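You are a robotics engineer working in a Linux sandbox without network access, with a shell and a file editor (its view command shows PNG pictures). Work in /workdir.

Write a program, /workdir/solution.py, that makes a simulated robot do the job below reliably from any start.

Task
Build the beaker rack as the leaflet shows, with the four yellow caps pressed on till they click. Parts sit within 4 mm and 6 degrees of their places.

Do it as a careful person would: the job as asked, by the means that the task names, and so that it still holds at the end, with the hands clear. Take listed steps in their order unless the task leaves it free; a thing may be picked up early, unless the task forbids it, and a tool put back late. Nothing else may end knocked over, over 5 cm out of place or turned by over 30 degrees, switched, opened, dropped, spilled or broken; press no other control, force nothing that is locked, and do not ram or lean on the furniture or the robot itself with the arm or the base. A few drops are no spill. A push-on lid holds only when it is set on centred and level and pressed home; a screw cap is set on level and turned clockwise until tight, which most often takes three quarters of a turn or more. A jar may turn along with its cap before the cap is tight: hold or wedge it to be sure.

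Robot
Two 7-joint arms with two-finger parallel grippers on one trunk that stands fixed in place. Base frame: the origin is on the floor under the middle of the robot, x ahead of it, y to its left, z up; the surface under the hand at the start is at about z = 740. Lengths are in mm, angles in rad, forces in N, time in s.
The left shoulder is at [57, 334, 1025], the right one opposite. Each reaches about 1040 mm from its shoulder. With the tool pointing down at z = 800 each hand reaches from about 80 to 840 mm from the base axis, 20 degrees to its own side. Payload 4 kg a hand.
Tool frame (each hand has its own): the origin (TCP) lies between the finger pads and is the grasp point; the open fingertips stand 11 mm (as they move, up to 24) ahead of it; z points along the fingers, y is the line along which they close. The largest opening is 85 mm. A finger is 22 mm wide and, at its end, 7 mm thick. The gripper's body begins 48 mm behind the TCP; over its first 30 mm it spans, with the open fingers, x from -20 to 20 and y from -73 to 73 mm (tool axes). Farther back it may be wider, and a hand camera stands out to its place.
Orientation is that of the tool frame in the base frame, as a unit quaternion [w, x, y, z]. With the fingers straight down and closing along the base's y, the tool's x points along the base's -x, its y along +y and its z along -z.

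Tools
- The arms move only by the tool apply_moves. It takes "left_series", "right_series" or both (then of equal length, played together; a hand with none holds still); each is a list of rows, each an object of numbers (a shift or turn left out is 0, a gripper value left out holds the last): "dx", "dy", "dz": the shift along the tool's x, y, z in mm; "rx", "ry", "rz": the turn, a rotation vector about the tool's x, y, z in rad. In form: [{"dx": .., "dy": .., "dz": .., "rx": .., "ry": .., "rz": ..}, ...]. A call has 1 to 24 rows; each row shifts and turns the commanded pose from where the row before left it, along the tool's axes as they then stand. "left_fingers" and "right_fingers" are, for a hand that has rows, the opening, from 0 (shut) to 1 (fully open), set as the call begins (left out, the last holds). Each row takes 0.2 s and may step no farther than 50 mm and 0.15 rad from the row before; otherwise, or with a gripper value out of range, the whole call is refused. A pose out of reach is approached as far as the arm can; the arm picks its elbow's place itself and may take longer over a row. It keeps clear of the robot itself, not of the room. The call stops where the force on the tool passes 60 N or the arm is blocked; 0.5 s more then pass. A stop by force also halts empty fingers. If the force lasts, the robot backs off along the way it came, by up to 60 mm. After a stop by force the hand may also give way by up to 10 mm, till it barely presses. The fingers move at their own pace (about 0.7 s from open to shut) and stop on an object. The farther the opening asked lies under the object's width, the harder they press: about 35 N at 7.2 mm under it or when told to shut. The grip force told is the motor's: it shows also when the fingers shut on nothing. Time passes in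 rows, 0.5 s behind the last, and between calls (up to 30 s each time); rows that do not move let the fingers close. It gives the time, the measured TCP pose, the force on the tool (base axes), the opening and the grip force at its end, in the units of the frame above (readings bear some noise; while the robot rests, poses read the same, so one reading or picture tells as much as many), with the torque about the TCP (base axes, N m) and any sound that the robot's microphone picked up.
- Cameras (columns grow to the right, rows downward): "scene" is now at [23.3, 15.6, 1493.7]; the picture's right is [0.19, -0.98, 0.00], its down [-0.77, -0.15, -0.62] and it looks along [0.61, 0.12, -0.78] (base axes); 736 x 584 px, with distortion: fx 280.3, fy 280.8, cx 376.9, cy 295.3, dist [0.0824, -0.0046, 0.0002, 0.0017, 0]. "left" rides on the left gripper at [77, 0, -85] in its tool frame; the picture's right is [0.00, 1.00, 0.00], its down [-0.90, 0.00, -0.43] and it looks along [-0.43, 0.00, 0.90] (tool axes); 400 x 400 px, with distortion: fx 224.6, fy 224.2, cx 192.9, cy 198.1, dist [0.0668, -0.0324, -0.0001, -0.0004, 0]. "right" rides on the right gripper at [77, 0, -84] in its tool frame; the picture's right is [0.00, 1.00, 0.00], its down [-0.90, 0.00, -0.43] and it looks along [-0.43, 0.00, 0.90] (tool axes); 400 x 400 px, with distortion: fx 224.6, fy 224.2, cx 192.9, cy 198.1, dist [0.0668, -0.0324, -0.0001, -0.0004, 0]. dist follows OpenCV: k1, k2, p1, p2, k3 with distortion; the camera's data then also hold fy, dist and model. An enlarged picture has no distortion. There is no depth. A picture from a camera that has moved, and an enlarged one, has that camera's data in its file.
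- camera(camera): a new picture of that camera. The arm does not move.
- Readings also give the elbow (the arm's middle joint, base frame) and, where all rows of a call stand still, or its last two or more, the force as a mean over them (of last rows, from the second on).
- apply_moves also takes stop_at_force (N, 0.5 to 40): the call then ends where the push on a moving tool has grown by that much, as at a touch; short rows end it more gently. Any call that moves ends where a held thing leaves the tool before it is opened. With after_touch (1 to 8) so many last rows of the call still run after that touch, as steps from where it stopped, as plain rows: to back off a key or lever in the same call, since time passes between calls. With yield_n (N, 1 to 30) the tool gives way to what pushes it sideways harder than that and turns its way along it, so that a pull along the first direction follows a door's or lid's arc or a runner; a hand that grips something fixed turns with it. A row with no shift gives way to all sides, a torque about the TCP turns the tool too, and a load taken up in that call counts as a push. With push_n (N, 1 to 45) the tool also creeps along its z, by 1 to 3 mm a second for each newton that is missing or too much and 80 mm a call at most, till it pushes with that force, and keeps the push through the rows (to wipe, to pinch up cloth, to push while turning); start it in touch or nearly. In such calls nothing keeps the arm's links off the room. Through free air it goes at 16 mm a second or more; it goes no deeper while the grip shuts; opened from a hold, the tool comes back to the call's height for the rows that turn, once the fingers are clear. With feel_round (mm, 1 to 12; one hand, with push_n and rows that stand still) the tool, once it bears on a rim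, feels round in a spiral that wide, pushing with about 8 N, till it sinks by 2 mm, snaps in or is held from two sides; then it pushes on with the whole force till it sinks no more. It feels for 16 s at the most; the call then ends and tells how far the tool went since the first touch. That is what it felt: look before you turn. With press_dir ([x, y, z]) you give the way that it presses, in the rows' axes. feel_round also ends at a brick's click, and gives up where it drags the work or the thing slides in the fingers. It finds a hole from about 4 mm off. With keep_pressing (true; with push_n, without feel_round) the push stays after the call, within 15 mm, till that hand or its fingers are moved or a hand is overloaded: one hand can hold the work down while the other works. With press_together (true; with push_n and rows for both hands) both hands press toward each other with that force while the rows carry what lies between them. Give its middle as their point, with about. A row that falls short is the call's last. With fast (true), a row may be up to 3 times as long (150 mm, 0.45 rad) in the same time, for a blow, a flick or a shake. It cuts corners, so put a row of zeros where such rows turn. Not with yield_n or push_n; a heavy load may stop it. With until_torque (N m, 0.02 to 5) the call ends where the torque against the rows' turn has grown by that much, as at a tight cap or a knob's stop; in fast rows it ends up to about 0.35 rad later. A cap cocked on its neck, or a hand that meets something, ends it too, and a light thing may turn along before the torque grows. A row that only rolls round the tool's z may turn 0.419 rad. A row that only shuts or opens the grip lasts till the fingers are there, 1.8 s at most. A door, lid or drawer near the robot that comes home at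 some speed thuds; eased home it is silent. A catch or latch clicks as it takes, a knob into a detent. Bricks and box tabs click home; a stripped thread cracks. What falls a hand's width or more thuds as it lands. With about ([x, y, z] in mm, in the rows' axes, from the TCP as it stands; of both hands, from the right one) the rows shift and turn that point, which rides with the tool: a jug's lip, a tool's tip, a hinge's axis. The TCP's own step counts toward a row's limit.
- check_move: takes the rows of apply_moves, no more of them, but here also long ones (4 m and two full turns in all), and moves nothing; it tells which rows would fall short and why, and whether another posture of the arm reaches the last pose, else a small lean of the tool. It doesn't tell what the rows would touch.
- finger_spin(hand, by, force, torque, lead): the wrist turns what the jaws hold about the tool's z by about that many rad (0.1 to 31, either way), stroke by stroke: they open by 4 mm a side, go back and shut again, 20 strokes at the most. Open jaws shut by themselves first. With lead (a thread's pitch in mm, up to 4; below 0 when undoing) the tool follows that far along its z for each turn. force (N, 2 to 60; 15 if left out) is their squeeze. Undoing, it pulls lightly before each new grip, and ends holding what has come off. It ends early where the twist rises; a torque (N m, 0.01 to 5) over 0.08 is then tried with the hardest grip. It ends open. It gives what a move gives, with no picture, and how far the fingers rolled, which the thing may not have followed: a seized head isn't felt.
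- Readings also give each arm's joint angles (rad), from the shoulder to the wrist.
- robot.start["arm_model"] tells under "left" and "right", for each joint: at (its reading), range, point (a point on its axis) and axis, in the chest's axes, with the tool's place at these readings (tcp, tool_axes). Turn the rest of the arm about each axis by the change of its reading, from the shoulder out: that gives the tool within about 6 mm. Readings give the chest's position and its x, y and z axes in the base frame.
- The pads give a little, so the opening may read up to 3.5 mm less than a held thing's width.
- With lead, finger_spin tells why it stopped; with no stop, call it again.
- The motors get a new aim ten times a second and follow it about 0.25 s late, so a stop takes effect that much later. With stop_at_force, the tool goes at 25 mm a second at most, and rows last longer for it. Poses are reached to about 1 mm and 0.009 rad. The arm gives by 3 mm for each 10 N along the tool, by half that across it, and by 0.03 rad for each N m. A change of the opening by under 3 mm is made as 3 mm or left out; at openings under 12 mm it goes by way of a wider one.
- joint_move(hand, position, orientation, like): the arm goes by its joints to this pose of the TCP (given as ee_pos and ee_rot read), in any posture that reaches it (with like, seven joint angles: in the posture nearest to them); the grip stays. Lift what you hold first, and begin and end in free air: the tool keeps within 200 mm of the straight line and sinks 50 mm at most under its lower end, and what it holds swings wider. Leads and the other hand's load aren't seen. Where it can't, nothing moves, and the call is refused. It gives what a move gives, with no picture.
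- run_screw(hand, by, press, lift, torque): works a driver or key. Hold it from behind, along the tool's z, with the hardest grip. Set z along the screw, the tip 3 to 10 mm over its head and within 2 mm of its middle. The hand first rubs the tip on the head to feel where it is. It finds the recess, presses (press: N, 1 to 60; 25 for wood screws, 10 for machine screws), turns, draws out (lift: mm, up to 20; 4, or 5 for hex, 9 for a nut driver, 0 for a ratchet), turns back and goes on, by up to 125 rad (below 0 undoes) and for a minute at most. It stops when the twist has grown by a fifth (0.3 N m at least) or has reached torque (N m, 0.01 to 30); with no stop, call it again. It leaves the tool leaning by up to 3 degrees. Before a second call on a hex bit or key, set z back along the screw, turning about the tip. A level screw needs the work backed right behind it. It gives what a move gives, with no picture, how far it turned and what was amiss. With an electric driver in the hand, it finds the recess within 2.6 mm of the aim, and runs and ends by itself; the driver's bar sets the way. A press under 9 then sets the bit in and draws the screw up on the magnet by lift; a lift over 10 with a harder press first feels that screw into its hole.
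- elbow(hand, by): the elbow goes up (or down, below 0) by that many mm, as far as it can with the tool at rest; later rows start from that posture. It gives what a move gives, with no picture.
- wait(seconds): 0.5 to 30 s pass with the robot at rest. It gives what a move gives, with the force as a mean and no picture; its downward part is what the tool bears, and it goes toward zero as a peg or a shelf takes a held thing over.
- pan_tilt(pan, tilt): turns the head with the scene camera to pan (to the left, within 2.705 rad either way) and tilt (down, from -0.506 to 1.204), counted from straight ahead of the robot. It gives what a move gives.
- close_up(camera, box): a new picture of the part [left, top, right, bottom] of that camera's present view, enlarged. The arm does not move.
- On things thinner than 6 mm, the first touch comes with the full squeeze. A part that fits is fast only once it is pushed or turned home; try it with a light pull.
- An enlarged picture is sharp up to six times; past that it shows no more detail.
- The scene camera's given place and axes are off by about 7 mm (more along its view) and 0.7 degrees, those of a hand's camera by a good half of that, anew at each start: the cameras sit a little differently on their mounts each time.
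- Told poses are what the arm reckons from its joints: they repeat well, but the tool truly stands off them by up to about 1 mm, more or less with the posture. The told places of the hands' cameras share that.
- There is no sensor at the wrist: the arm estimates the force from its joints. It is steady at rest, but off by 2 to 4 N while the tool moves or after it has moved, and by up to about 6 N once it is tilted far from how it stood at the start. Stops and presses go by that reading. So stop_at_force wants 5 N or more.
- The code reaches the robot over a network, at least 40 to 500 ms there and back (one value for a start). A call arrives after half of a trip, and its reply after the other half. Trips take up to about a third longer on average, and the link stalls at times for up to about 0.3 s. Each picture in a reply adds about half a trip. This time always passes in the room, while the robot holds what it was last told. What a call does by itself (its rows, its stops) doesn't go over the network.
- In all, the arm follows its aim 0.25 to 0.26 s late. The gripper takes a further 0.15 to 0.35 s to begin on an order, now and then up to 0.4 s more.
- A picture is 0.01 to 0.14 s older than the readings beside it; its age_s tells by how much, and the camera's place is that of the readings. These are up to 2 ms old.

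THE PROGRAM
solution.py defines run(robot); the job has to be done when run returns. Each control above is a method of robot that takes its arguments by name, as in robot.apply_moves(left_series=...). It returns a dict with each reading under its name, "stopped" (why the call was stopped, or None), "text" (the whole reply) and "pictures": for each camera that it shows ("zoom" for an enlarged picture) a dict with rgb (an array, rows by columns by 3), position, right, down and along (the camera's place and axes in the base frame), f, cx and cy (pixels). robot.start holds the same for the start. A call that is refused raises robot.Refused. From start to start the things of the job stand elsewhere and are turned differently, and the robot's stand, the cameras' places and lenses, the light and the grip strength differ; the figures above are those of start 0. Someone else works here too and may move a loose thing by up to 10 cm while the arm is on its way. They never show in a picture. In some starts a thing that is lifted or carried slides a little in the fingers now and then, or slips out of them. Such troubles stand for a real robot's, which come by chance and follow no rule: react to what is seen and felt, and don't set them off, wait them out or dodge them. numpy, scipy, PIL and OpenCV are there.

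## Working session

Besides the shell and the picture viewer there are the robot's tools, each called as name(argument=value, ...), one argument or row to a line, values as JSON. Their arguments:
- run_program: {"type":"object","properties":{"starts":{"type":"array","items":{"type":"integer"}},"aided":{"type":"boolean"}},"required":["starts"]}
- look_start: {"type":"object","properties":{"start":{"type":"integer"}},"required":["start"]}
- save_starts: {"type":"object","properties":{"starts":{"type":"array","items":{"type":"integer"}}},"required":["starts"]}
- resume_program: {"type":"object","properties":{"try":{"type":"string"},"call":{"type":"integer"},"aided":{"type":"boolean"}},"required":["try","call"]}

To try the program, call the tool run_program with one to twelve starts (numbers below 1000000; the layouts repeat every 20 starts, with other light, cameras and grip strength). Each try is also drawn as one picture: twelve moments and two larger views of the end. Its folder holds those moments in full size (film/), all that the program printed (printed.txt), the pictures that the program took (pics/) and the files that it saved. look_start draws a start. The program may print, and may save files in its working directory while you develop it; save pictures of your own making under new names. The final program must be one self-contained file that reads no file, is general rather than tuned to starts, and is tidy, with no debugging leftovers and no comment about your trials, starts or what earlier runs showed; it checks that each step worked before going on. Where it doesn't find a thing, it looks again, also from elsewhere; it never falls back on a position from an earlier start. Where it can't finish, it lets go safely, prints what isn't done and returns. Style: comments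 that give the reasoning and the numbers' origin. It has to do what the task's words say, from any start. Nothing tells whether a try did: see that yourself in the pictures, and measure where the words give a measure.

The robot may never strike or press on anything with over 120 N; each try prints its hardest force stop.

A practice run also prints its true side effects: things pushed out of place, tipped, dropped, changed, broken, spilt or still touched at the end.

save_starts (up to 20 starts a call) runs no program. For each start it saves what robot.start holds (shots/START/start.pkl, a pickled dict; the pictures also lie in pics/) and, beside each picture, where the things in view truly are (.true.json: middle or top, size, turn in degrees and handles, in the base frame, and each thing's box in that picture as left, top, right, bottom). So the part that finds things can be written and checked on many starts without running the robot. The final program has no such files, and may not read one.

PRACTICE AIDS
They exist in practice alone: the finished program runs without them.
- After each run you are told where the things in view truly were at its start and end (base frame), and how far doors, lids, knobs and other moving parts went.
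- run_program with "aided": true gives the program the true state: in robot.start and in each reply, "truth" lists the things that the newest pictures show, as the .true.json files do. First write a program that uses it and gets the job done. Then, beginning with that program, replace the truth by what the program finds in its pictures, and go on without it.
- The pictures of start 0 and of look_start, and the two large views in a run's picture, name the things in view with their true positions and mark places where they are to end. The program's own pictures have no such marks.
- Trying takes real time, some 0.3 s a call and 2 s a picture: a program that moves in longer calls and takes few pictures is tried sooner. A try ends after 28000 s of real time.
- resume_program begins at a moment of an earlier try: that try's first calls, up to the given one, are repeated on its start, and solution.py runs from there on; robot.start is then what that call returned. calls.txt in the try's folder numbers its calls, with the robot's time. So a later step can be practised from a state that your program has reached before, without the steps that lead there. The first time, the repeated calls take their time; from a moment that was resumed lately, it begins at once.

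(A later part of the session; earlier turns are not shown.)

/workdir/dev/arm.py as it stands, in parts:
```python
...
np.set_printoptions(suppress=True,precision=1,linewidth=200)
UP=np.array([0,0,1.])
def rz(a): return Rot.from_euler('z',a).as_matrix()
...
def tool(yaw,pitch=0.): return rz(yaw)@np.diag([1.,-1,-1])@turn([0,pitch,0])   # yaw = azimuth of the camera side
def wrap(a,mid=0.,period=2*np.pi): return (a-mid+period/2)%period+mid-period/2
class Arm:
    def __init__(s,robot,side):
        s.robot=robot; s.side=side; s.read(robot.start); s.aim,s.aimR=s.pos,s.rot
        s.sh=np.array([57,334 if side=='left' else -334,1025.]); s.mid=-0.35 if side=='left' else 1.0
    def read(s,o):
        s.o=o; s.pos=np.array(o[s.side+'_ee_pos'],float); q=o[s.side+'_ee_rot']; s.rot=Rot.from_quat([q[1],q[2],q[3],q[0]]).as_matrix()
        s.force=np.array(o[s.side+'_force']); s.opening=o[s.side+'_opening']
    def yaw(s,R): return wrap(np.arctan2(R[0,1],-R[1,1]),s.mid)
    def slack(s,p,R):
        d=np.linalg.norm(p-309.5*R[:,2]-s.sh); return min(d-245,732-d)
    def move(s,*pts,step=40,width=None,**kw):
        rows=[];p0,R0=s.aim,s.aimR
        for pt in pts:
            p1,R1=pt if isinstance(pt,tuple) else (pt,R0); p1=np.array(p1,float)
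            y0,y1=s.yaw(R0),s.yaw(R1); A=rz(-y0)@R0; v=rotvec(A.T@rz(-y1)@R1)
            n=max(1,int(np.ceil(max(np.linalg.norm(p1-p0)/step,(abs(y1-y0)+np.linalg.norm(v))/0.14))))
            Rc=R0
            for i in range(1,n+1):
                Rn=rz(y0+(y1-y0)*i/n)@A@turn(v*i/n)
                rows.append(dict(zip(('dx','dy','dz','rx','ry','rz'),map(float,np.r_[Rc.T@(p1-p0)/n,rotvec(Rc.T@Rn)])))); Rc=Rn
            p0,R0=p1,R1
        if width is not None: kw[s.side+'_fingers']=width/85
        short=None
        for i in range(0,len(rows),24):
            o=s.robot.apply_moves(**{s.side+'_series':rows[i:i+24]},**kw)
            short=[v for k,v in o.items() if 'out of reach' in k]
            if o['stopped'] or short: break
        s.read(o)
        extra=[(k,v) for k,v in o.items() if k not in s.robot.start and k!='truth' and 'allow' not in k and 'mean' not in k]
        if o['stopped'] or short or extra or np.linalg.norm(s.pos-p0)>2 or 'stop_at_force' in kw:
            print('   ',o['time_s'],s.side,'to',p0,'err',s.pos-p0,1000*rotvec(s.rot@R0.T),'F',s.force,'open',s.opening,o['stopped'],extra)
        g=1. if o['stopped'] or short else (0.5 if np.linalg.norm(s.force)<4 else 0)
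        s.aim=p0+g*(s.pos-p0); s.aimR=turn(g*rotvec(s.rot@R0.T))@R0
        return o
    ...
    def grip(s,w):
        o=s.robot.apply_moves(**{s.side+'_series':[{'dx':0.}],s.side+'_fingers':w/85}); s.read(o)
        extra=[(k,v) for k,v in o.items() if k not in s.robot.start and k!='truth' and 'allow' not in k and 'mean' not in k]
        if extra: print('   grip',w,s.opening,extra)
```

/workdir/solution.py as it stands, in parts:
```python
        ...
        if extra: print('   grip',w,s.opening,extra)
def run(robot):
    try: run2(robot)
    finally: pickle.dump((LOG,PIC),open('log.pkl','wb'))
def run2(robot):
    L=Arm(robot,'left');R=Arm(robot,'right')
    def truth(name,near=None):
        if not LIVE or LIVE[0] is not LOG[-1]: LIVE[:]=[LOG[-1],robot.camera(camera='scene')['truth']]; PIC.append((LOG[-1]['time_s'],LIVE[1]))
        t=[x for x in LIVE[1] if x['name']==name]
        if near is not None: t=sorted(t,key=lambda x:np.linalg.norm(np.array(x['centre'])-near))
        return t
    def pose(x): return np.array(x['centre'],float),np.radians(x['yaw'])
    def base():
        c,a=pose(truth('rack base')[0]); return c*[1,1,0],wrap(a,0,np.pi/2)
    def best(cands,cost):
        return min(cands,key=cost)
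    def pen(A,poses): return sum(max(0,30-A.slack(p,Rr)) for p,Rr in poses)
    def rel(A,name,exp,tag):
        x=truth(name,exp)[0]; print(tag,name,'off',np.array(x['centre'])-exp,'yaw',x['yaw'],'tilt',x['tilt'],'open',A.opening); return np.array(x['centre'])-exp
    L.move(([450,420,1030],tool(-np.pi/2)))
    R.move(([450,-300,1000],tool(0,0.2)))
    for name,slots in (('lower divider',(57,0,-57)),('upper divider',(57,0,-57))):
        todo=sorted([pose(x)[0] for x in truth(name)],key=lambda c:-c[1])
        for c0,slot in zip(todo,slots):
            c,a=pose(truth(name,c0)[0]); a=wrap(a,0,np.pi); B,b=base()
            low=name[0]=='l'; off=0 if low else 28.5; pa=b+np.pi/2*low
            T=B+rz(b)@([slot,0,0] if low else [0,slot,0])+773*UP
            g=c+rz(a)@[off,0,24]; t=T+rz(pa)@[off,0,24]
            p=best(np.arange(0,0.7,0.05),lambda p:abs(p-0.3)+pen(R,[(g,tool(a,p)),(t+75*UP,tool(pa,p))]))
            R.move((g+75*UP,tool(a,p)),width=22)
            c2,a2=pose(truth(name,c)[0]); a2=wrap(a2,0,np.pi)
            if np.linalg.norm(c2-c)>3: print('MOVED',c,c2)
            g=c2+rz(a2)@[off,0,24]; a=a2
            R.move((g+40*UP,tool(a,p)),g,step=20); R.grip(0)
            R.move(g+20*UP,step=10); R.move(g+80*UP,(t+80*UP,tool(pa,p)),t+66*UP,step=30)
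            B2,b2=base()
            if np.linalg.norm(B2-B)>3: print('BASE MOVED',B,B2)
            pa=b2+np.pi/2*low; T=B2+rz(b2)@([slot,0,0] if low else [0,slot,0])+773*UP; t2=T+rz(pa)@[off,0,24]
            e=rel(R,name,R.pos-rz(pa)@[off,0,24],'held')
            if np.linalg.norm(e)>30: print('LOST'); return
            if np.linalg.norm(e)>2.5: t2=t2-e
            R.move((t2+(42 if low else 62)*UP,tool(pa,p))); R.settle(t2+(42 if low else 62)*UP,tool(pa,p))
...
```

```bash
cd /workdir; for d in runs/01[0-5]*; do echo == $d; grep -v "^    \|plan" $d/printed.txt | awk '/^held/{gsub(/[\[\]]/," "); printf "%s ", "H(" $5","$6","$7" y"$9" t"$11")"; next} /^PLACED/{gsub(/[\[\]]/," "); print $2, $3, "P(" $5","$6","$7" y"$9" t"$11")"; next} {print}' | cut -c1-200; grep -c snap $d/printed.txt; done
```

```text
== runs/010_start1
H(-0.5,-0.3,0.1 y93.0 t0) lower divider P(-0.9,0.,0. y93.0 t0)
H(-0.8,-0.1,0.1 y93.0 t0) lower divider P(0.,1.,0. y93.0 t0)
H(0.1,0.1,-0.4 y93.0 t1) lower divider P(-0.1,-0.,0. y93.0 t0)
H(1.,-0.1,1. y3.0 t0) upper divider P(-0.,-0.9,0. y3.0 t0)
H(0.1,0.2,0. y3.0 t0) upper divider P(1.,0.,0. y3.0 t0)
H(0.2,-0.6,-0.3 y3.0 t0) upper divider P(0.,-0.1,0. y3.0 t0)
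H(-0.5,0.4,0.6 y-80.0 t1) corner post P(-0.5,0.2,-0.5 y-80.0 t0)
H(-0.6,0.2,0.4 y-80.0 t1) corner post P(0.2,-0.5,-0.5 y-80.0 t0)
H(-0.4,0.1,0. y-80.0 t0) corner post P(-0.2,-0.5,-0.5 y-80.0 t0)
H(-0.4,-1.,0.3 y-80.0 t1) corner post P(-0.5,-1.2,-0.5 y-80.0 t0)
bar 10.0
H(0.6,0.3,-2.3 y-83.0 t1) H(-0.6,-0.,-1.6 y-87.0 t0) top frame P(0.,0.,0. y-87.0 t0)
H(0.2,-0.2,-0.3 y100.0 t0) post cap P(0.5,1.2,-0.5 y105.0 t0)
H(-0.5,0.3,-0.6 y100.0 t1) post cap P(0.2,-0.5,-0.5 y101.0 t0)
H(-0.3,-0.7,0.8 y100.0 t2) post cap P(0.8,0.5,-0.5 y100.0 t0)
H(-0.6,0.2,0.8 y101.0 t0) post cap P(0.5,0.8,-0.5 y100.0 t0)
4
== runs/010_start15
H(0.2,-0.1,0.1 y89.0 t0) lower divider P(0.,1.,0. y89.0 t0)
H(-0.9,0.4,0.4 y89.0 t0) lower divider P(0.,1.,0. y89.0 t0)
H(-0.5,0.2,-3.5 y89.0 t1) lower divider P(-0.,0.,0. y89.0 t0)
H(-0.2,-0.2,-0.9 y-1.0 t0) upper divider P(0.,0.,0. y-1.0 t0)
H(1.4,0.3,-3.9 y-1.0 t3) upper divider P(-1.,0.,0. y-1.0 t0)
H(-0.,-0.5,0.8 y-1.0 t0) upper divider P(-0.,-0.,0. y-1.0 t0)
H(-1.2,0.7,-0.1 y-80.0 t1) corner post P(0.9,0.9,-0.5 y-80.0 t0)
H(0.2,-0.6,0. y-91.0 t1) corner post P(-0.1,-0.9,-0.5 y-91.0 t0)
H(-0.3,-0.3,1.2 y-90.0 t1) corner post P(0.1,0.9,-0.5 y-90.0 t0)
H(0.4,0.4,-0.3 y-90.0 t0) corner post P(0.1,-0.9,-0.5 y-90.0 t0)
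bar 9.9
H(-0.4,0.,-1.1 y-95.0 t0) H(-0.3,0.3,-1.1 y-91.0 t0) top frame P(0.,-1.,0. y-91.0 t0)
H(-0.5,-0.3,0.4 y100.0 t0) post cap P(0.9,-0.1,0.5 y111.0 t0)
H(0.1,-0.2,1.5 y89.0 t0) post cap P(-0.1,-0.9,-0.5 y76.0 t0)
H(0.2,-0.2,1.3 y90.0 t2) post cap P(0.1,-0.1,0.5 y90.0 t0)
H(-0.1,0.1,0.7 y90.0 t1) post cap P(0.1,-0.9,-0.5 y90.0 t0)
2
== runs/010_start17
H(0.2,-0.5,-0.1 y96.0 t0) lower divider P(0.3,-1.,0. y96.0 t0)
H(0.6,-1.3,0.8 y96.0 t0) lower divider P(0.,0.,0. y96.0 t0)
H(-0.1,-0.4,0.3 y96.0 t0) lower divider P(0.7,-0.,0. y96.0 t0)
H(-0.9,-20.5,-80.5 y3.0 t1) LOST
0
== runs/010_start2
H(0.6,-0.3,1.4 y91.0 t0) lower divider P(0.,1.,0. y91.0 t0)
H(9.3,-28.,-77.1 y87.0 t90) LOST
0
== runs/010_start3
H(0.4,-0.1,0.8 y89.0 t0) lower divider P(-1.,-0.,0. y89.0 t0)
H(-0.2,1.,0.1 y89.0 t0) lower divider P(0.,1.,0. y89.0 t0)
H(-0.5,-0.1,-0.4 y89.0 t0) lower divider P(-0.,0.,0. y89.0 t0)
H(0.1,0.,-0.8 y-1.0 t0) upper divider P(-1.,0.,0. y-1.0 t0)
H(1.3,-0.1,-2.2 y-1.0 t2) upper divider P(1.,0.,0. y-1.0 t0)
H(0.8,-0.6,-0.6 y-1.0 t0) upper divider P(1.,-0.,0. y-1.0 t0)
H(-0.9,0.7,-0.8 y-60.0 t0) corner post P(0.9,0.9,-0.5 y-60.0 t0)
H(0.8,0.2,-0.3 y-90.0 t0) corner post P(0.9,-0.9,-0.5 y-90.0 t0)
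H(-0.4,-0.,0.7 y-90.0 t1) corner post P(0.1,-0.1,-0.5 y-90.0 t0)
H(-0.1,0.3,1.2 y-98.0 t0) corner post P(0.1,0.1,-0.5 y-98.0 t0)
bar 9.9
H(2.4,0.8,0.2 y-94.0 t0) H(1.2,-0.3,0.8 y-91.0 t0) top frame P(0.,0.,0. y-91.0 t0)
H(0.8,-0.5,0.9 y130.0 t1) post cap P(0.9,-0.1,0.5 y138.0 t0)
H(-0.4,-0.8,1.1 y90.0 t0) post cap P(0.9,-0.9,-0.5 y90.0 t0)
H(0.,0.5,1. y91.0 t2) post cap P(0.1,-0.1,-0.5 y91.0 t0)
H(-0.3,0.2,0.8 y90.0 t1) post cap P(0.1,0.1,-0.5 y90.0 t0)
3
== runs/010_start5
H(36.2,-4.6,-143. y-10.0 t0) LOST
0
```

```bash
cd /workdir; python3 - <<'EOF'
import pickle,numpy as np
for d in ('010_start2','010_start17'):
    LOG,PIC=pickle.load(open(f'runs/{d}/log.pkl','rb'))
    print(d)
    for o in LOG[-4:]:
        print(o['time_s'],o['right_ee_pos'],o['right_opening'],o['right_finger_force'],o['stopped'],o.get('heard'),[k for k in o if 'hand' in k and 'stopped' not in k])
        print('      ',[(t['centre'],t['tilt']) for t in o['truth'] if 'div' in t['name']][:3])
    print([t for t in PIC[-1][1] if t['tilt']>0])
LOG,PIC=pickle.load(open(f'runs/010_start5/log.pkl','rb'))
for o in LOG[:4]: print(o['right_ee_rot'],o['right_joint angles'],o['left_ee_rot'],o['left_joint angles'])
for i in range(20):
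    s=pickle.load(open(f'shots/{i}/start.pkl','rb')); print(i,s['left_ee_rot'],s['left_joint angles'][-1],s['right_ee_rot'],s['right_joint angles'][-1])
EOF
ls runs/010_start2/pics | tail -3
```

```text
010_start2
40.9 [536.9, -183.8, 795.2] 22.1 0.0 None None []
       [([654.0, 65.0, 773.0], 0), ([541.0, -252.0, 772.0], 0), ([537.0, -184.0, 772.0], 0)]
42.6 [537.0, -183.9, 795.7] 4.1 24.3 None None []
       [([654.0, 65.0, 773.0], 0), ([541.0, -252.0, 772.0], 0), ([537.0, -184.0, 772.0], 0)]
44.1 [537.4, -184.2, 816.4] 4.1 24.6 None None []
       [([654.0, 65.0, 773.0], 0), ([541.0, -252.0, 772.0], 0), ([537.0, -184.0, 792.0], 0)]
48.0 [597.7, 63.0, 869.1] 0.0 22.8 stopped in row 14 (right hand): the held thing left the tool; the commanded pose is now the measured one None []
       [([654.0, 65.0, 773.0], 0), ([541.0, -252.0, 772.0], 0), ([607.0, 35.0, 768.0], 90)]
[{'name': 'lower divider', 'centre': [607.0, 35.0, 768.0], 'size': [228.0, 4.0, 56.0], 'yaw': 87.0, 'tilt': 90, 'foot_top_z': [745.0, 790.0]}]
010_start17
62.4 [617.7, -334.1, 795.6] 22.0 0.2 None None []
       [([691.0, -39.0, 773.0], 0), ([589.0, -335.0, 772.0], 0), ([634.0, -44.0, 773.0], 0)]
63.7 [617.4, -334.1, 795.7] 4.0 20.8 None None []
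       [([691.0, -39.0, 773.0], 0), ([589.0, -336.0, 772.0], 1), ([634.0, -44.0, 773.0], 0)]
64.9 [617.4, -334.1, 815.6] 4.0 21.1 None None []
       [([691.0, -39.0, 773.0], 0), ([589.0, -336.0, 792.0], 1), ([634.0, -44.0, 773.0], 0)]
66.3 [620.2, -310.5, 876.5] 0.0 18.9 stopped in row 4 (right hand): the held thing left the tool; the commanded pose is now the measured one None []
       [([691.0, -39.0, 773.0], 0), ([591.0, -335.0, 772.0], 1), ([634.0, -44.0, 773.0], 0)]
[{'name': 'upper divider', 'centre': [591.0, -334.0, 772.0], 'size': [228.0, 4.0, 56.0], 'yaw': 3.0, 'tilt': 1, 'foot_top_z': [744.0, 800.0]}]
[0.0, 0.0, 1.0, 0.0] [0.41, 0.586, 0.906, 1.326, -0.454, 1.442, -2.672] [0.0, 0.0, 1.0, 0.0] [-0.18, 0.517, -0.82, 1.328, 0.372, 1.452, 2.524]
[0.0, 0.0, 1.0, 0.0] [0.41, 0.586, 0.906, 1.326, -0.454, 1.442, -2.672] [0.0, 0.0, 1.0, 0.0] [-0.18, 0.517, -0.82, 1.328, 0.372, 1.452, 2.524]
[0.0, 0.0, 1.0, 0.0] [0.41, 0.585, 0.906, 1.326, -0.454, 1.442, -2.672] [0.001, 0.708, -0.706, 0.001] [-0.564, 0.271, -0.433, 1.623, 0.117, 1.274, 1.679]
[-0.026, 0.453, 0.891, 0.013] [0.604, 1.131, 1.977, 1.443, -1.14, 2.049, -3.058] [0.0, -0.707, 0.707, 0.0] [-0.562, 0.271, -0.433, 1.623, 0.119, 1.274, 1.679]
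0 [0.001, 0.0, 1.0, 0.0] 2.648 [0.0, 0.0, 1.0, 0.0] 2.438
1 [0.0, 0.0, 1.0, 0.0] 2.787 [0.001, 0.0, 1.0, 0.0] 2.536
2 [0.0, 0.0, 1.0, 0.0] 2.505 [0.0, 0.0, 1.0, 0.0] 2.464
3 [0.001, 0.0, 1.0, -0.001] 2.615 [0.001, 0.0, 1.0, 0.0] 2.545
4 [0.0, 0.001, 1.0, 0.001] 2.56 [0.001, 0.0, 1.0, 0.0] 2.414
5 [0.0, 0.0, 1.0, 0.0] 2.524 [0.0, 0.0, 1.0, 0.0] -2.672
6 [0.001, 0.0, 1.0, 0.0] 2.803 [0.0, 0.0, 1.0, 0.0] 2.423
7 [0.0, 0.0, 1.0, 0.0] 2.698 [0.0, 0.0, 1.0, 0.0] 2.459
8 [0.0, 0.0, 1.0, 0.0] 2.705 [0.0, -0.002, 1.0, 0.001] 2.477
9 [0.0, -0.001, 1.0, 0.0] 2.475 [0.001, -0.001, 1.0, 0.0] -2.635
10 [0.0, -0.001, 1.0, 0.001] -2.794 [0.0, -0.001, 1.0, 0.001] 2.499
11 [0.0, 0.0, 1.0, -0.001] 2.37 [0.001, 0.002, 1.0, 0.001] 2.438
12 [-0.001, 0.0, 1.0, 0.001] 2.595 [0.001, 0.0, 1.0, 0.0] 2.45
13 [0.0, 0.0, 1.0, 0.0] 2.555 [0.0, 0.001, 1.0, 0.001] 2.429
14 [0.0, -0.001, 1.0, 0.0] 2.539 [0.0, 0.0, 1.0, 0.0] 2.48
15 [0.0, -0.001, 1.0, 0.0] 2.539 [0.001, 0.0, 1.0, 0.0] 2.618
16 [0.003, 0.0, 1.0, 0.0] 2.525 [0.001, 0.001, 1.0, 0.0] 2.524
17 [0.001, 0.0, 1.0, 0.0] 2.566 [0.001, 0.0, 1.0, 0.0] 2.433
18 [0.0, 0.0, 1.0, 0.0] 2.215 [0.0, 0.0, 1.0, 0.0] 2.501
19 [0.001, 0.002, 1.0, 0.001] 2.775 [0.0, 0.0, 1.0, 0.001] 2.47
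024_scene.png
030_scene.json
030_scene.png
```

View /workdir/runs/010_start2/film.png

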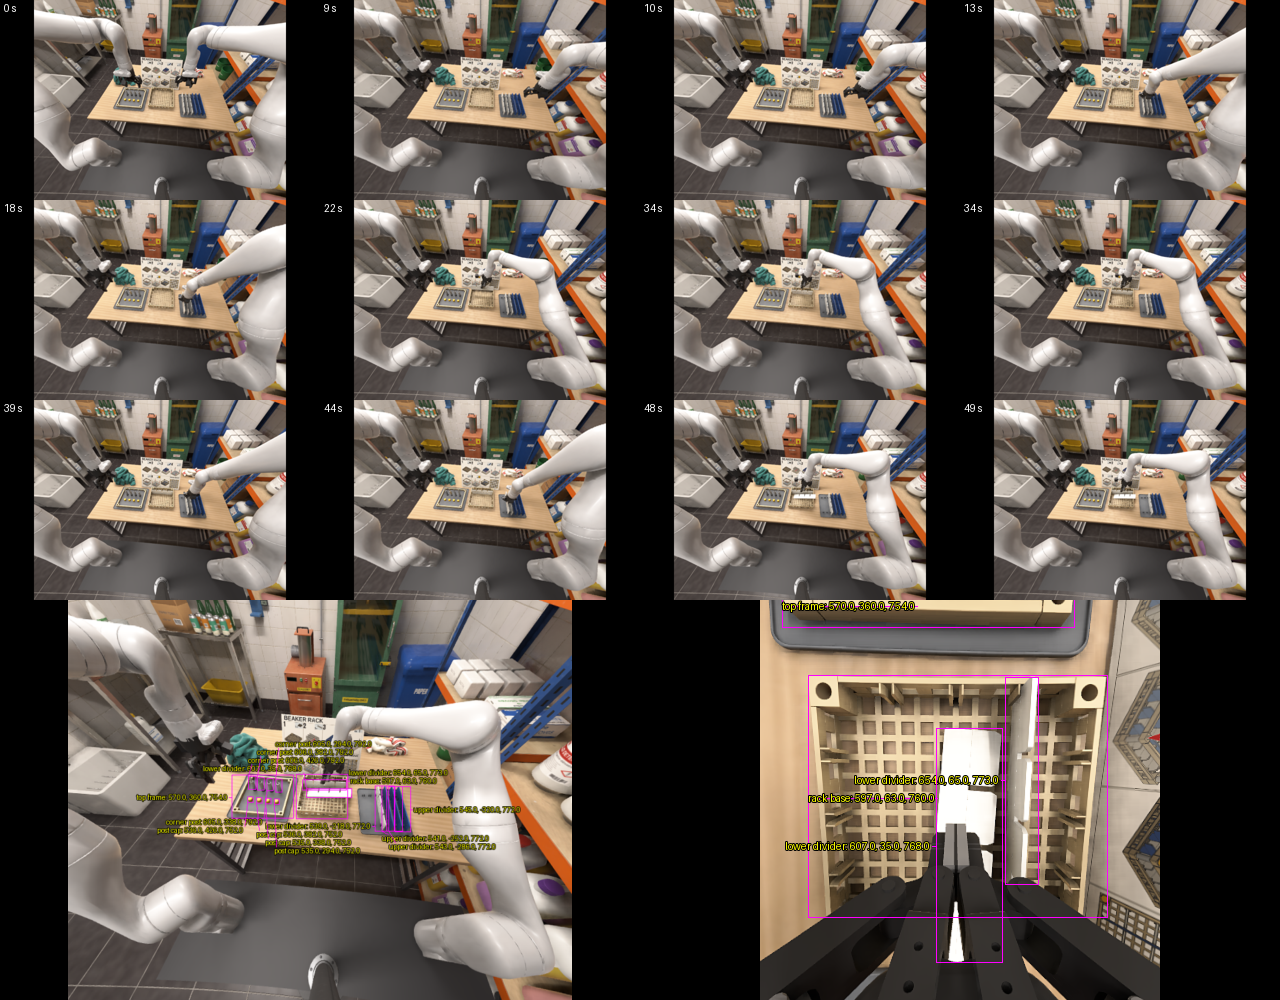

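```bash
cd /workdir; python3 - <<'EOF'
import pickle,numpy as np
LOG,PIC=pickle.load(open(f'runs/010_start2/log.pkl','rb'))
for o in LOG[1:8]: print(o['time_s'],o['right_ee_pos'],o['right_ee_rot'],o['right_joint angles'],o['right_elbow'])
for d in (1,2,3,15,17):
    LOG,PIC=pickle.load(open(f'runs/010_start{d}/log.pkl','rb'))
    print(d,max(o['right_finger_force'] for o in LOG),max(o['left_finger_force'] for o in LOG))
LOG,PIC=pickle.load(open(f'runs/010_start3/log.pkl','rb'))
for o in LOG[100::12]: print(o['time_s'],o['left_ee_pos'],o['left_joint angles'],o['left_elbow'])
EOF
ls runs/010_start2/film
```

```text
0.0 [531.3, -113.2, 1002.0] [0.0, 0.0, 1.0, 0.0] [0.106, 0.604, -0.588, 1.265, 0.328, 1.367, 2.464] [294.8, -311.0, 1372.9]
3.2 [531.3, -113.2, 1002.1] [0.0, 0.0, 1.0, 0.0] [0.106, 0.604, -0.588, 1.265, 0.328, 1.367, 2.464] [294.8, -311.0, 1372.9]
9.0 [450.0, -300.4, 1001.0] [0.0, 0.995, -0.001, 0.101] [0.091, 0.112, 0.005, 1.916, 0.021, 0.911, -0.099] [106.9, -331.0, 1443.0]
12.2 [534.7, -149.7, 870.4] [-0.005, 0.989, 0.025, 0.149] [0.442, 0.506, 0.023, 1.869, 0.199, 0.496, -0.534] [247.0, -247.9, 1393.0]
14.8 [534.9, -150.3, 796.0] [-0.005, 0.989, 0.025, 0.149] [0.473, 0.653, 0.072, 1.934, 0.22, 0.283, -0.574] [290.1, -218.1, 1359.1]
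16.4 [534.8, -150.3, 795.6] [-0.005, 0.989, 0.026, 0.149] [0.473, 0.653, 0.072, 1.936, 0.222, 0.281, -0.574] [290.1, -218.1, 1359.1]
18.1 [535.5, -149.5, 816.4] [-0.005, 0.988, 0.025, 0.149] [0.466, 0.611, 0.059, 1.92, 0.215, 0.339, -0.564] [278.0, -225.9, 1368.8]
1 22.4 25.6
2 24.9 0.3
3 37.9 41.4
15 23.2 26.5
17 21.3 0.2
194.7 [685.4, 109.8, 846.3] [-0.037, 1.052, -0.62, 0.981, 0.265, 1.119, 1.182] [423.1, 350.0, 1237.0]
210.6 [596.2, 227.7, 820.7] [-0.346, 0.92, -0.681, 1.447, 0.286, 0.909, 1.358] [370.0, 448.9, 1282.9]
237.5 [572.8, 116.3, 907.2] [0.394, 0.585, -0.065, 1.543, 0.155, 0.836, -0.518] [276.0, 246.0, 1376.1]
261.9 [681.0, -108.0, 891.0] [0.49, 1.056, -0.295, 0.696, 0.194, 1.121, 0.211] [385.0, 163.0, 1234.2]
285.8 [464.4, -104.8, 897.1] [0.387, 0.749, -0.569, 1.424, 0.223, 0.846, 0.66] [325.1, 229.1, 1335.0]
304.9 [529.9, 275.2, 770.4] [-0.466, 0.901, -0.632, 1.724, 0.29, 0.681, 1.452] [348.8, 483.0, 1289.2]
325.4 [526.3, 231.1, 808.9] [-0.398, 0.819, -0.663, 1.731, 0.257, 0.716, 1.363] [338.1, 454.1, 1314.9]
344.4 [468.8, 111.4, 919.6] [-0.201, 0.55, -0.74, 1.773, 0.126, 0.808, 1.056] [270.9, 380.1, 1386.1]
00_0s.png
01_9s.png
02_10s.png
03_13s.png
04_18s.png
05_22s.png
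06_34s.png
07_34s.png
08_39s.png
09_44s.png
10_48s.png
11_49s.png
```

```bash
cd /workdir; python3 - <<'EOF'
s=open('dev/arm.py').read()
s=s.replace("        s.force=np.array(o[s.side+'_force'])","        LOG.append({k:v for k,v in o.items() if k not in ('pictures','text','scene','left','right','arm_model')}); LOG[-1]['tag']=TAG[0]\n        s.force=np.array(o[s.side+'_force'])")
s=s.replace("UP=np.array([0,0,1.])","UP=np.array([0,0,1.]); LOG=[]; TAG=['']\ndef print(*a):\n    open('log.txt','a').write(' '.join(map(str,a))+'\\n')")
s=s.replace("o['stopped'],extra)","o['stopped'] and o['stopped'][:70],[e for e in extra if 'stopped' not in e[0]])")
s=s.replace("        g=1. if","        if o['stopped'] and 'left the tool' in o['stopped']:\n            s.aim,s.aimR=s.pos,s.rot; raise Lost()\n        g=1. if")
s=s.replace("class Arm:","class Lost(Exception): pass\nclass Arm:")
s+='''
def run(robot):
    try: run2(robot)
    finally: pickle.dump(LOG,open('log.pkl','wb'))
def run2(robot):
    L=Arm(robot,'left');R=Arm(robot,'right')
    for A,like,p,y in ((L,[-0.56,0.27,-0.43,1.62,0.12,1.27,1.68],[450,400,1030],-np.pi/2),(R,[0.09,0.11,0,1.9,0,1.1,-0.1],[450,-300,1030],0.)):
        q=Rot.from_matrix(tool(y)).as_quat()
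        o=robot.joint_move(hand=A.side,position=p,orientation=[float(v) for v in q[[3,0,1,2]]],like=like); A.read(o); A.aim,A.aimR=np.array(p,float),tool(y)
        print(o['time_s'],A.pos,o[A.side+'_joint angles'])
    T0=LOG[0]['truth']
    def ids(name): return sorted([i for i,x in enumerate(T0) if x['name']==name],key=lambda i:-T0[i]['centre'][1])
    def pose(i): x=LOG[-1]['truth'][i]; return np.array(x['centre'],float),np.radians(x['yaw'])
    def base():
        c,a=pose(0); return c*[1,1,0],wrap(a,0,np.pi/2)
    def pen(A,poses): return sum(max(0,30-A.slack(p,Rr)) for p,Rr in poses)
    def rel(A,i,exp,tag):
        x=LOG[-1]['truth'][i]; print(tag,x['name'],'off',np.array(x['centre'])-exp,'yaw',x['yaw'],'tilt',x['tilt'],'open',A.opening,A.o[A.side+'_finger_force']); return np.array(x['centre'])-exp
    def lost(A,i):
        print('LOST',LOG[-1]['time_s'],A.pos,LOG[-1]['truth'][i]); A.move(np.r_[A.pos[:2],960],width=40); A.read(robot.wait(seconds=1)); print('LANDED',LOG[-1]['truth'][i],'base',base())
        robot.camera(camera=A.side)
    def divider(i,slot,low):
        c,a=pose(i); a=wrap(a,0,np.pi); B,b=base(); off=0 if low else 28.5; pa=b+np.pi/2*low
        T=B+rz(b)@([slot,0,0] if low else [0,slot,0])+773*UP
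        g=c+rz(a)@[off,0,20]; t=T+rz(pa)@[off,0,20]
        p=min(np.arange(0,0.7,0.05),key=lambda p:abs(p-0.25)+pen(R,[(g,tool(a,p)),(t+75*UP,tool(pa,p))]))
        R.move((g+75*UP,tool(a,p)),width=18)
        c,a=pose(i); a=wrap(a,0,np.pi); g=c+rz(a)@[off,0,20]
        R.move((g+40*UP,tool(a,p)),g,step=20); R.grip(0); print('GRIP',R.o['time_s'])
        R.move(g+20*UP,g+70*UP,(t+70*UP,tool(pa,p)),t+66*UP,step=30)
        B,b=base(); pa=b+np.pi/2*low; T=B+rz(b)@([slot,0,0] if low else [0,slot,0])+773*UP; t2=T+rz(pa)@[off,0,20]
        e=rel(R,i,R.pos-rz(pa)@[off,0,20],'held')
        if np.linalg.norm(e)>2.5: t2=t2-e
        R.move((t2+(46 if low else 62)*UP,tool(pa,p)))
        R.move(t2-3*UP,step=5,stop_at_force=8); R.grip(18); R.move(R.pos+75*UP)
        rel(R,i,T,'PLACED')
    corners=[(1,-1),(-1,-1),(1,1),(-1,1)]
    def plan(g,ga,t,h,pref):
        return min([(y,p) for y in np.radians(np.arange(-130,31,10)) for p in np.arange(0,0.8,0.05)],key=lambda c:abs(c[1]-pref)+0.05*abs(c[0]-ga)+pen(L,[(g,tool(ga,c[1])),(t+h*UP,tool(*c)),(t,tool(*c))]))
    def post(i,k):
        ga=wrap(pose(7)[1],-np.pi/2,np.pi/2)
        c=pose(i)[0]; B,b=base(); T=B+rz(b)@[108*k[0],108*k[1],808.5]
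        y,p=plan(c,ga,T,70,0.3); o=np.array([-6*np.sin(p),0,8])
        g=c+rz(ga)@o; t=T+rz(y)@o
        L.move((g+80*UP,tool(ga,p)),width=36)
        g=pose(i)[0]+rz(ga)@o; L.move(g+75*UP,g,step=20); L.grip(0); print('GRIP',L.o['time_s'])
        L.move(g+20*UP,g+125*UP,(np.r_[t[:2],925],tool(y,p)),t+30*UP,step=30)
        B,b=base(); T=B+rz(b)@[108*k[0],108*k[1],808.5]; t=T+rz(y)@o
        e=rel(L,i,L.pos-rz(y)@o,'held')
        if np.linalg.norm(e)>2.5: t=t-e
        L.move(t+25*UP); L.move(t-3*UP,step=3,stop_at_force=8); L.grip(36); L.move(np.r_[L.pos[:2],900])
        rel(L,i,T,'PLACED')
    def frame(i):
        c,a=pose(i); a=wrap(a,0,np.pi/2); B,b=base(); p=0.2; o=np.array([-3,115,17.]); T=B+835*UP
        g=c+rz(a)@o; t=T+rz(b)@o
        L.move(np.r_[g[:2],900],(g+80*UP,tool(a,p)),width=34)
        c2,a2=pose(i); a=wrap(a2,0,np.pi/2)
        g=c2+rz(a)@o; L.move((g+30*UP,tool(a,p)),g,step=10); L.grip(0); print('GRIP',L.o['time_s'])
        L.move(g+20*UP,t*[0,0,1]+g*[1,1,0]+55*UP,(t+55*UP,tool(b,p)),step=20)
        e=rel(L,i,L.pos-rz(b)@o,'held')
        B,b=base(); t=B+835*UP+rz(b)@o-e*[1,1,0]
        L.move((t+45*UP,tool(b,p))); L.move(t-3*UP,step=3,stop_at_force=10); L.grip(34); L.move(np.r_[L.pos[:2],920])
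        rel(L,i,T,'PLACED')
    def cap(i,k):
        ga=-np.pi/2
        c=pose(i)[0]; B,b=base(); T=B+rz(b)@[108*k[0],108*k[1],854.5]
        y,p=plan(c,ga,T,50,0.3); o=np.array([-(18*np.sin(p)-5*np.cos(p))*0.8,0,18*np.cos(p)+5*np.sin(p)+6-6.5])
        g=c+rz(ga)@o; t=T+rz(y)@o
        L.move((np.r_[g[:2],920],tool(ga,p)),g+60*UP,width=40)
        g=pose(i)[0]+rz(ga)@o; L.move(g+40*UP,g,step=15); L.grip(0); print('GRIP',L.o['time_s'])
        L.move(np.r_[g[:2],920],(np.r_[t[:2],920],tool(y,p)),t+25*UP,step=30)
        e=rel(L,i,L.pos-rz(y)@o,'held')
        if np.linalg.norm(e)>2.5: t=t-e
        L.move(t+18*UP); L.move(t-20*UP,step=2,stop_at_force=38)
        L.move(L.pos); L.grip(40); L.move(np.r_[L.pos[:2],920])
        rel(L,i,T,'PLACED')
    jobs=[(R,divider,(i,s,True)) for i,s in zip(ids('lower divider'),(57,0,-57))]+[(R,divider,(i,s,False)) for i,s in zip(ids('upper divider'),(57,0,-57))]
    jobs+=[(L,post,(i,k)) for i,k in zip(ids('corner post'),corners)]+[(L,frame,(7,))]+[(L,cap,(i,k)) for i,k in zip(ids('post cap'),corners)]
    for n,(A,f,a) in enumerate(jobs):
        TAG[0]=n
        if n==6: R.move(([450,-400,1000],tool(0,0.2)))
        try: f(*a)
        except Lost: lost(A,a[0])
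'''
open('solution.py','w').write(s); open('dev/aided3.py','w').write(s)
EOF
cat > dev/sum3.py <<'EOF'
import sys,glob,pickle,numpy as np
np.set_printoptions(suppress=True,precision=0)
for d in sorted(glob.glob(f'runs/{sys.argv[1]}_*')):
    LOG=pickle.load(open(d+'/log.pkl','rb')); t=open(d+'/log.txt').read().splitlines()
    print('==',d[5:],'grip',max(o['right_finger_force'] for o in LOG),max(o['left_finger_force'] for o in LOG),'snaps',sum('snap' in l for l in t),'T',LOG[-1]['time_s'])
    n=0;g=0
    for l in t:
        if l.startswith('GRIP'): n+=1; g=float(l.split()[1])
        if l.startswith('held') or l.startswith('PLACED'):
            v=np.array(l[l.index('[')+1:l.index(']')].split(),float); tl=float(l.split('tilt')[1].split()[0])
            if np.linalg.norm(v)>2.6 or tl>2: print('  ',n,l[:90])
        if l.startswith('LOST'): print('  ',n,'LOST after %.1f s'%(float(l.split()[1])-g),l[l.index('['):l.index(']')+1])
        if l.startswith('LANDED'): x=eval(l[7:l.index('}')+1]); print('       ',x['name'],x['centre'],x['yaw'],x['tilt'],x['foot_top_z'],'base',LOG[0]['truth'][0]['centre'][:2])
        if 'reach' in l: print('  ',n,l[:200])
    # things that jumped while not handled
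    for a,b in zip(LOG,LOG[1:]):
        for x,y in zip(a['truth'],b['truth']):
            if np.linalg.norm(np.subtract(x['centre'],y['centre']))>6 and abs(x['centre'][2]-y['centre'][2])<2 and x['centre'][2]<795: print('   moved at',b['time_s'],b['tag'],x['name'],x['centre'],y['centre'],x['yaw'],y['yaw'])
EOF
```

```text
(no output)
```

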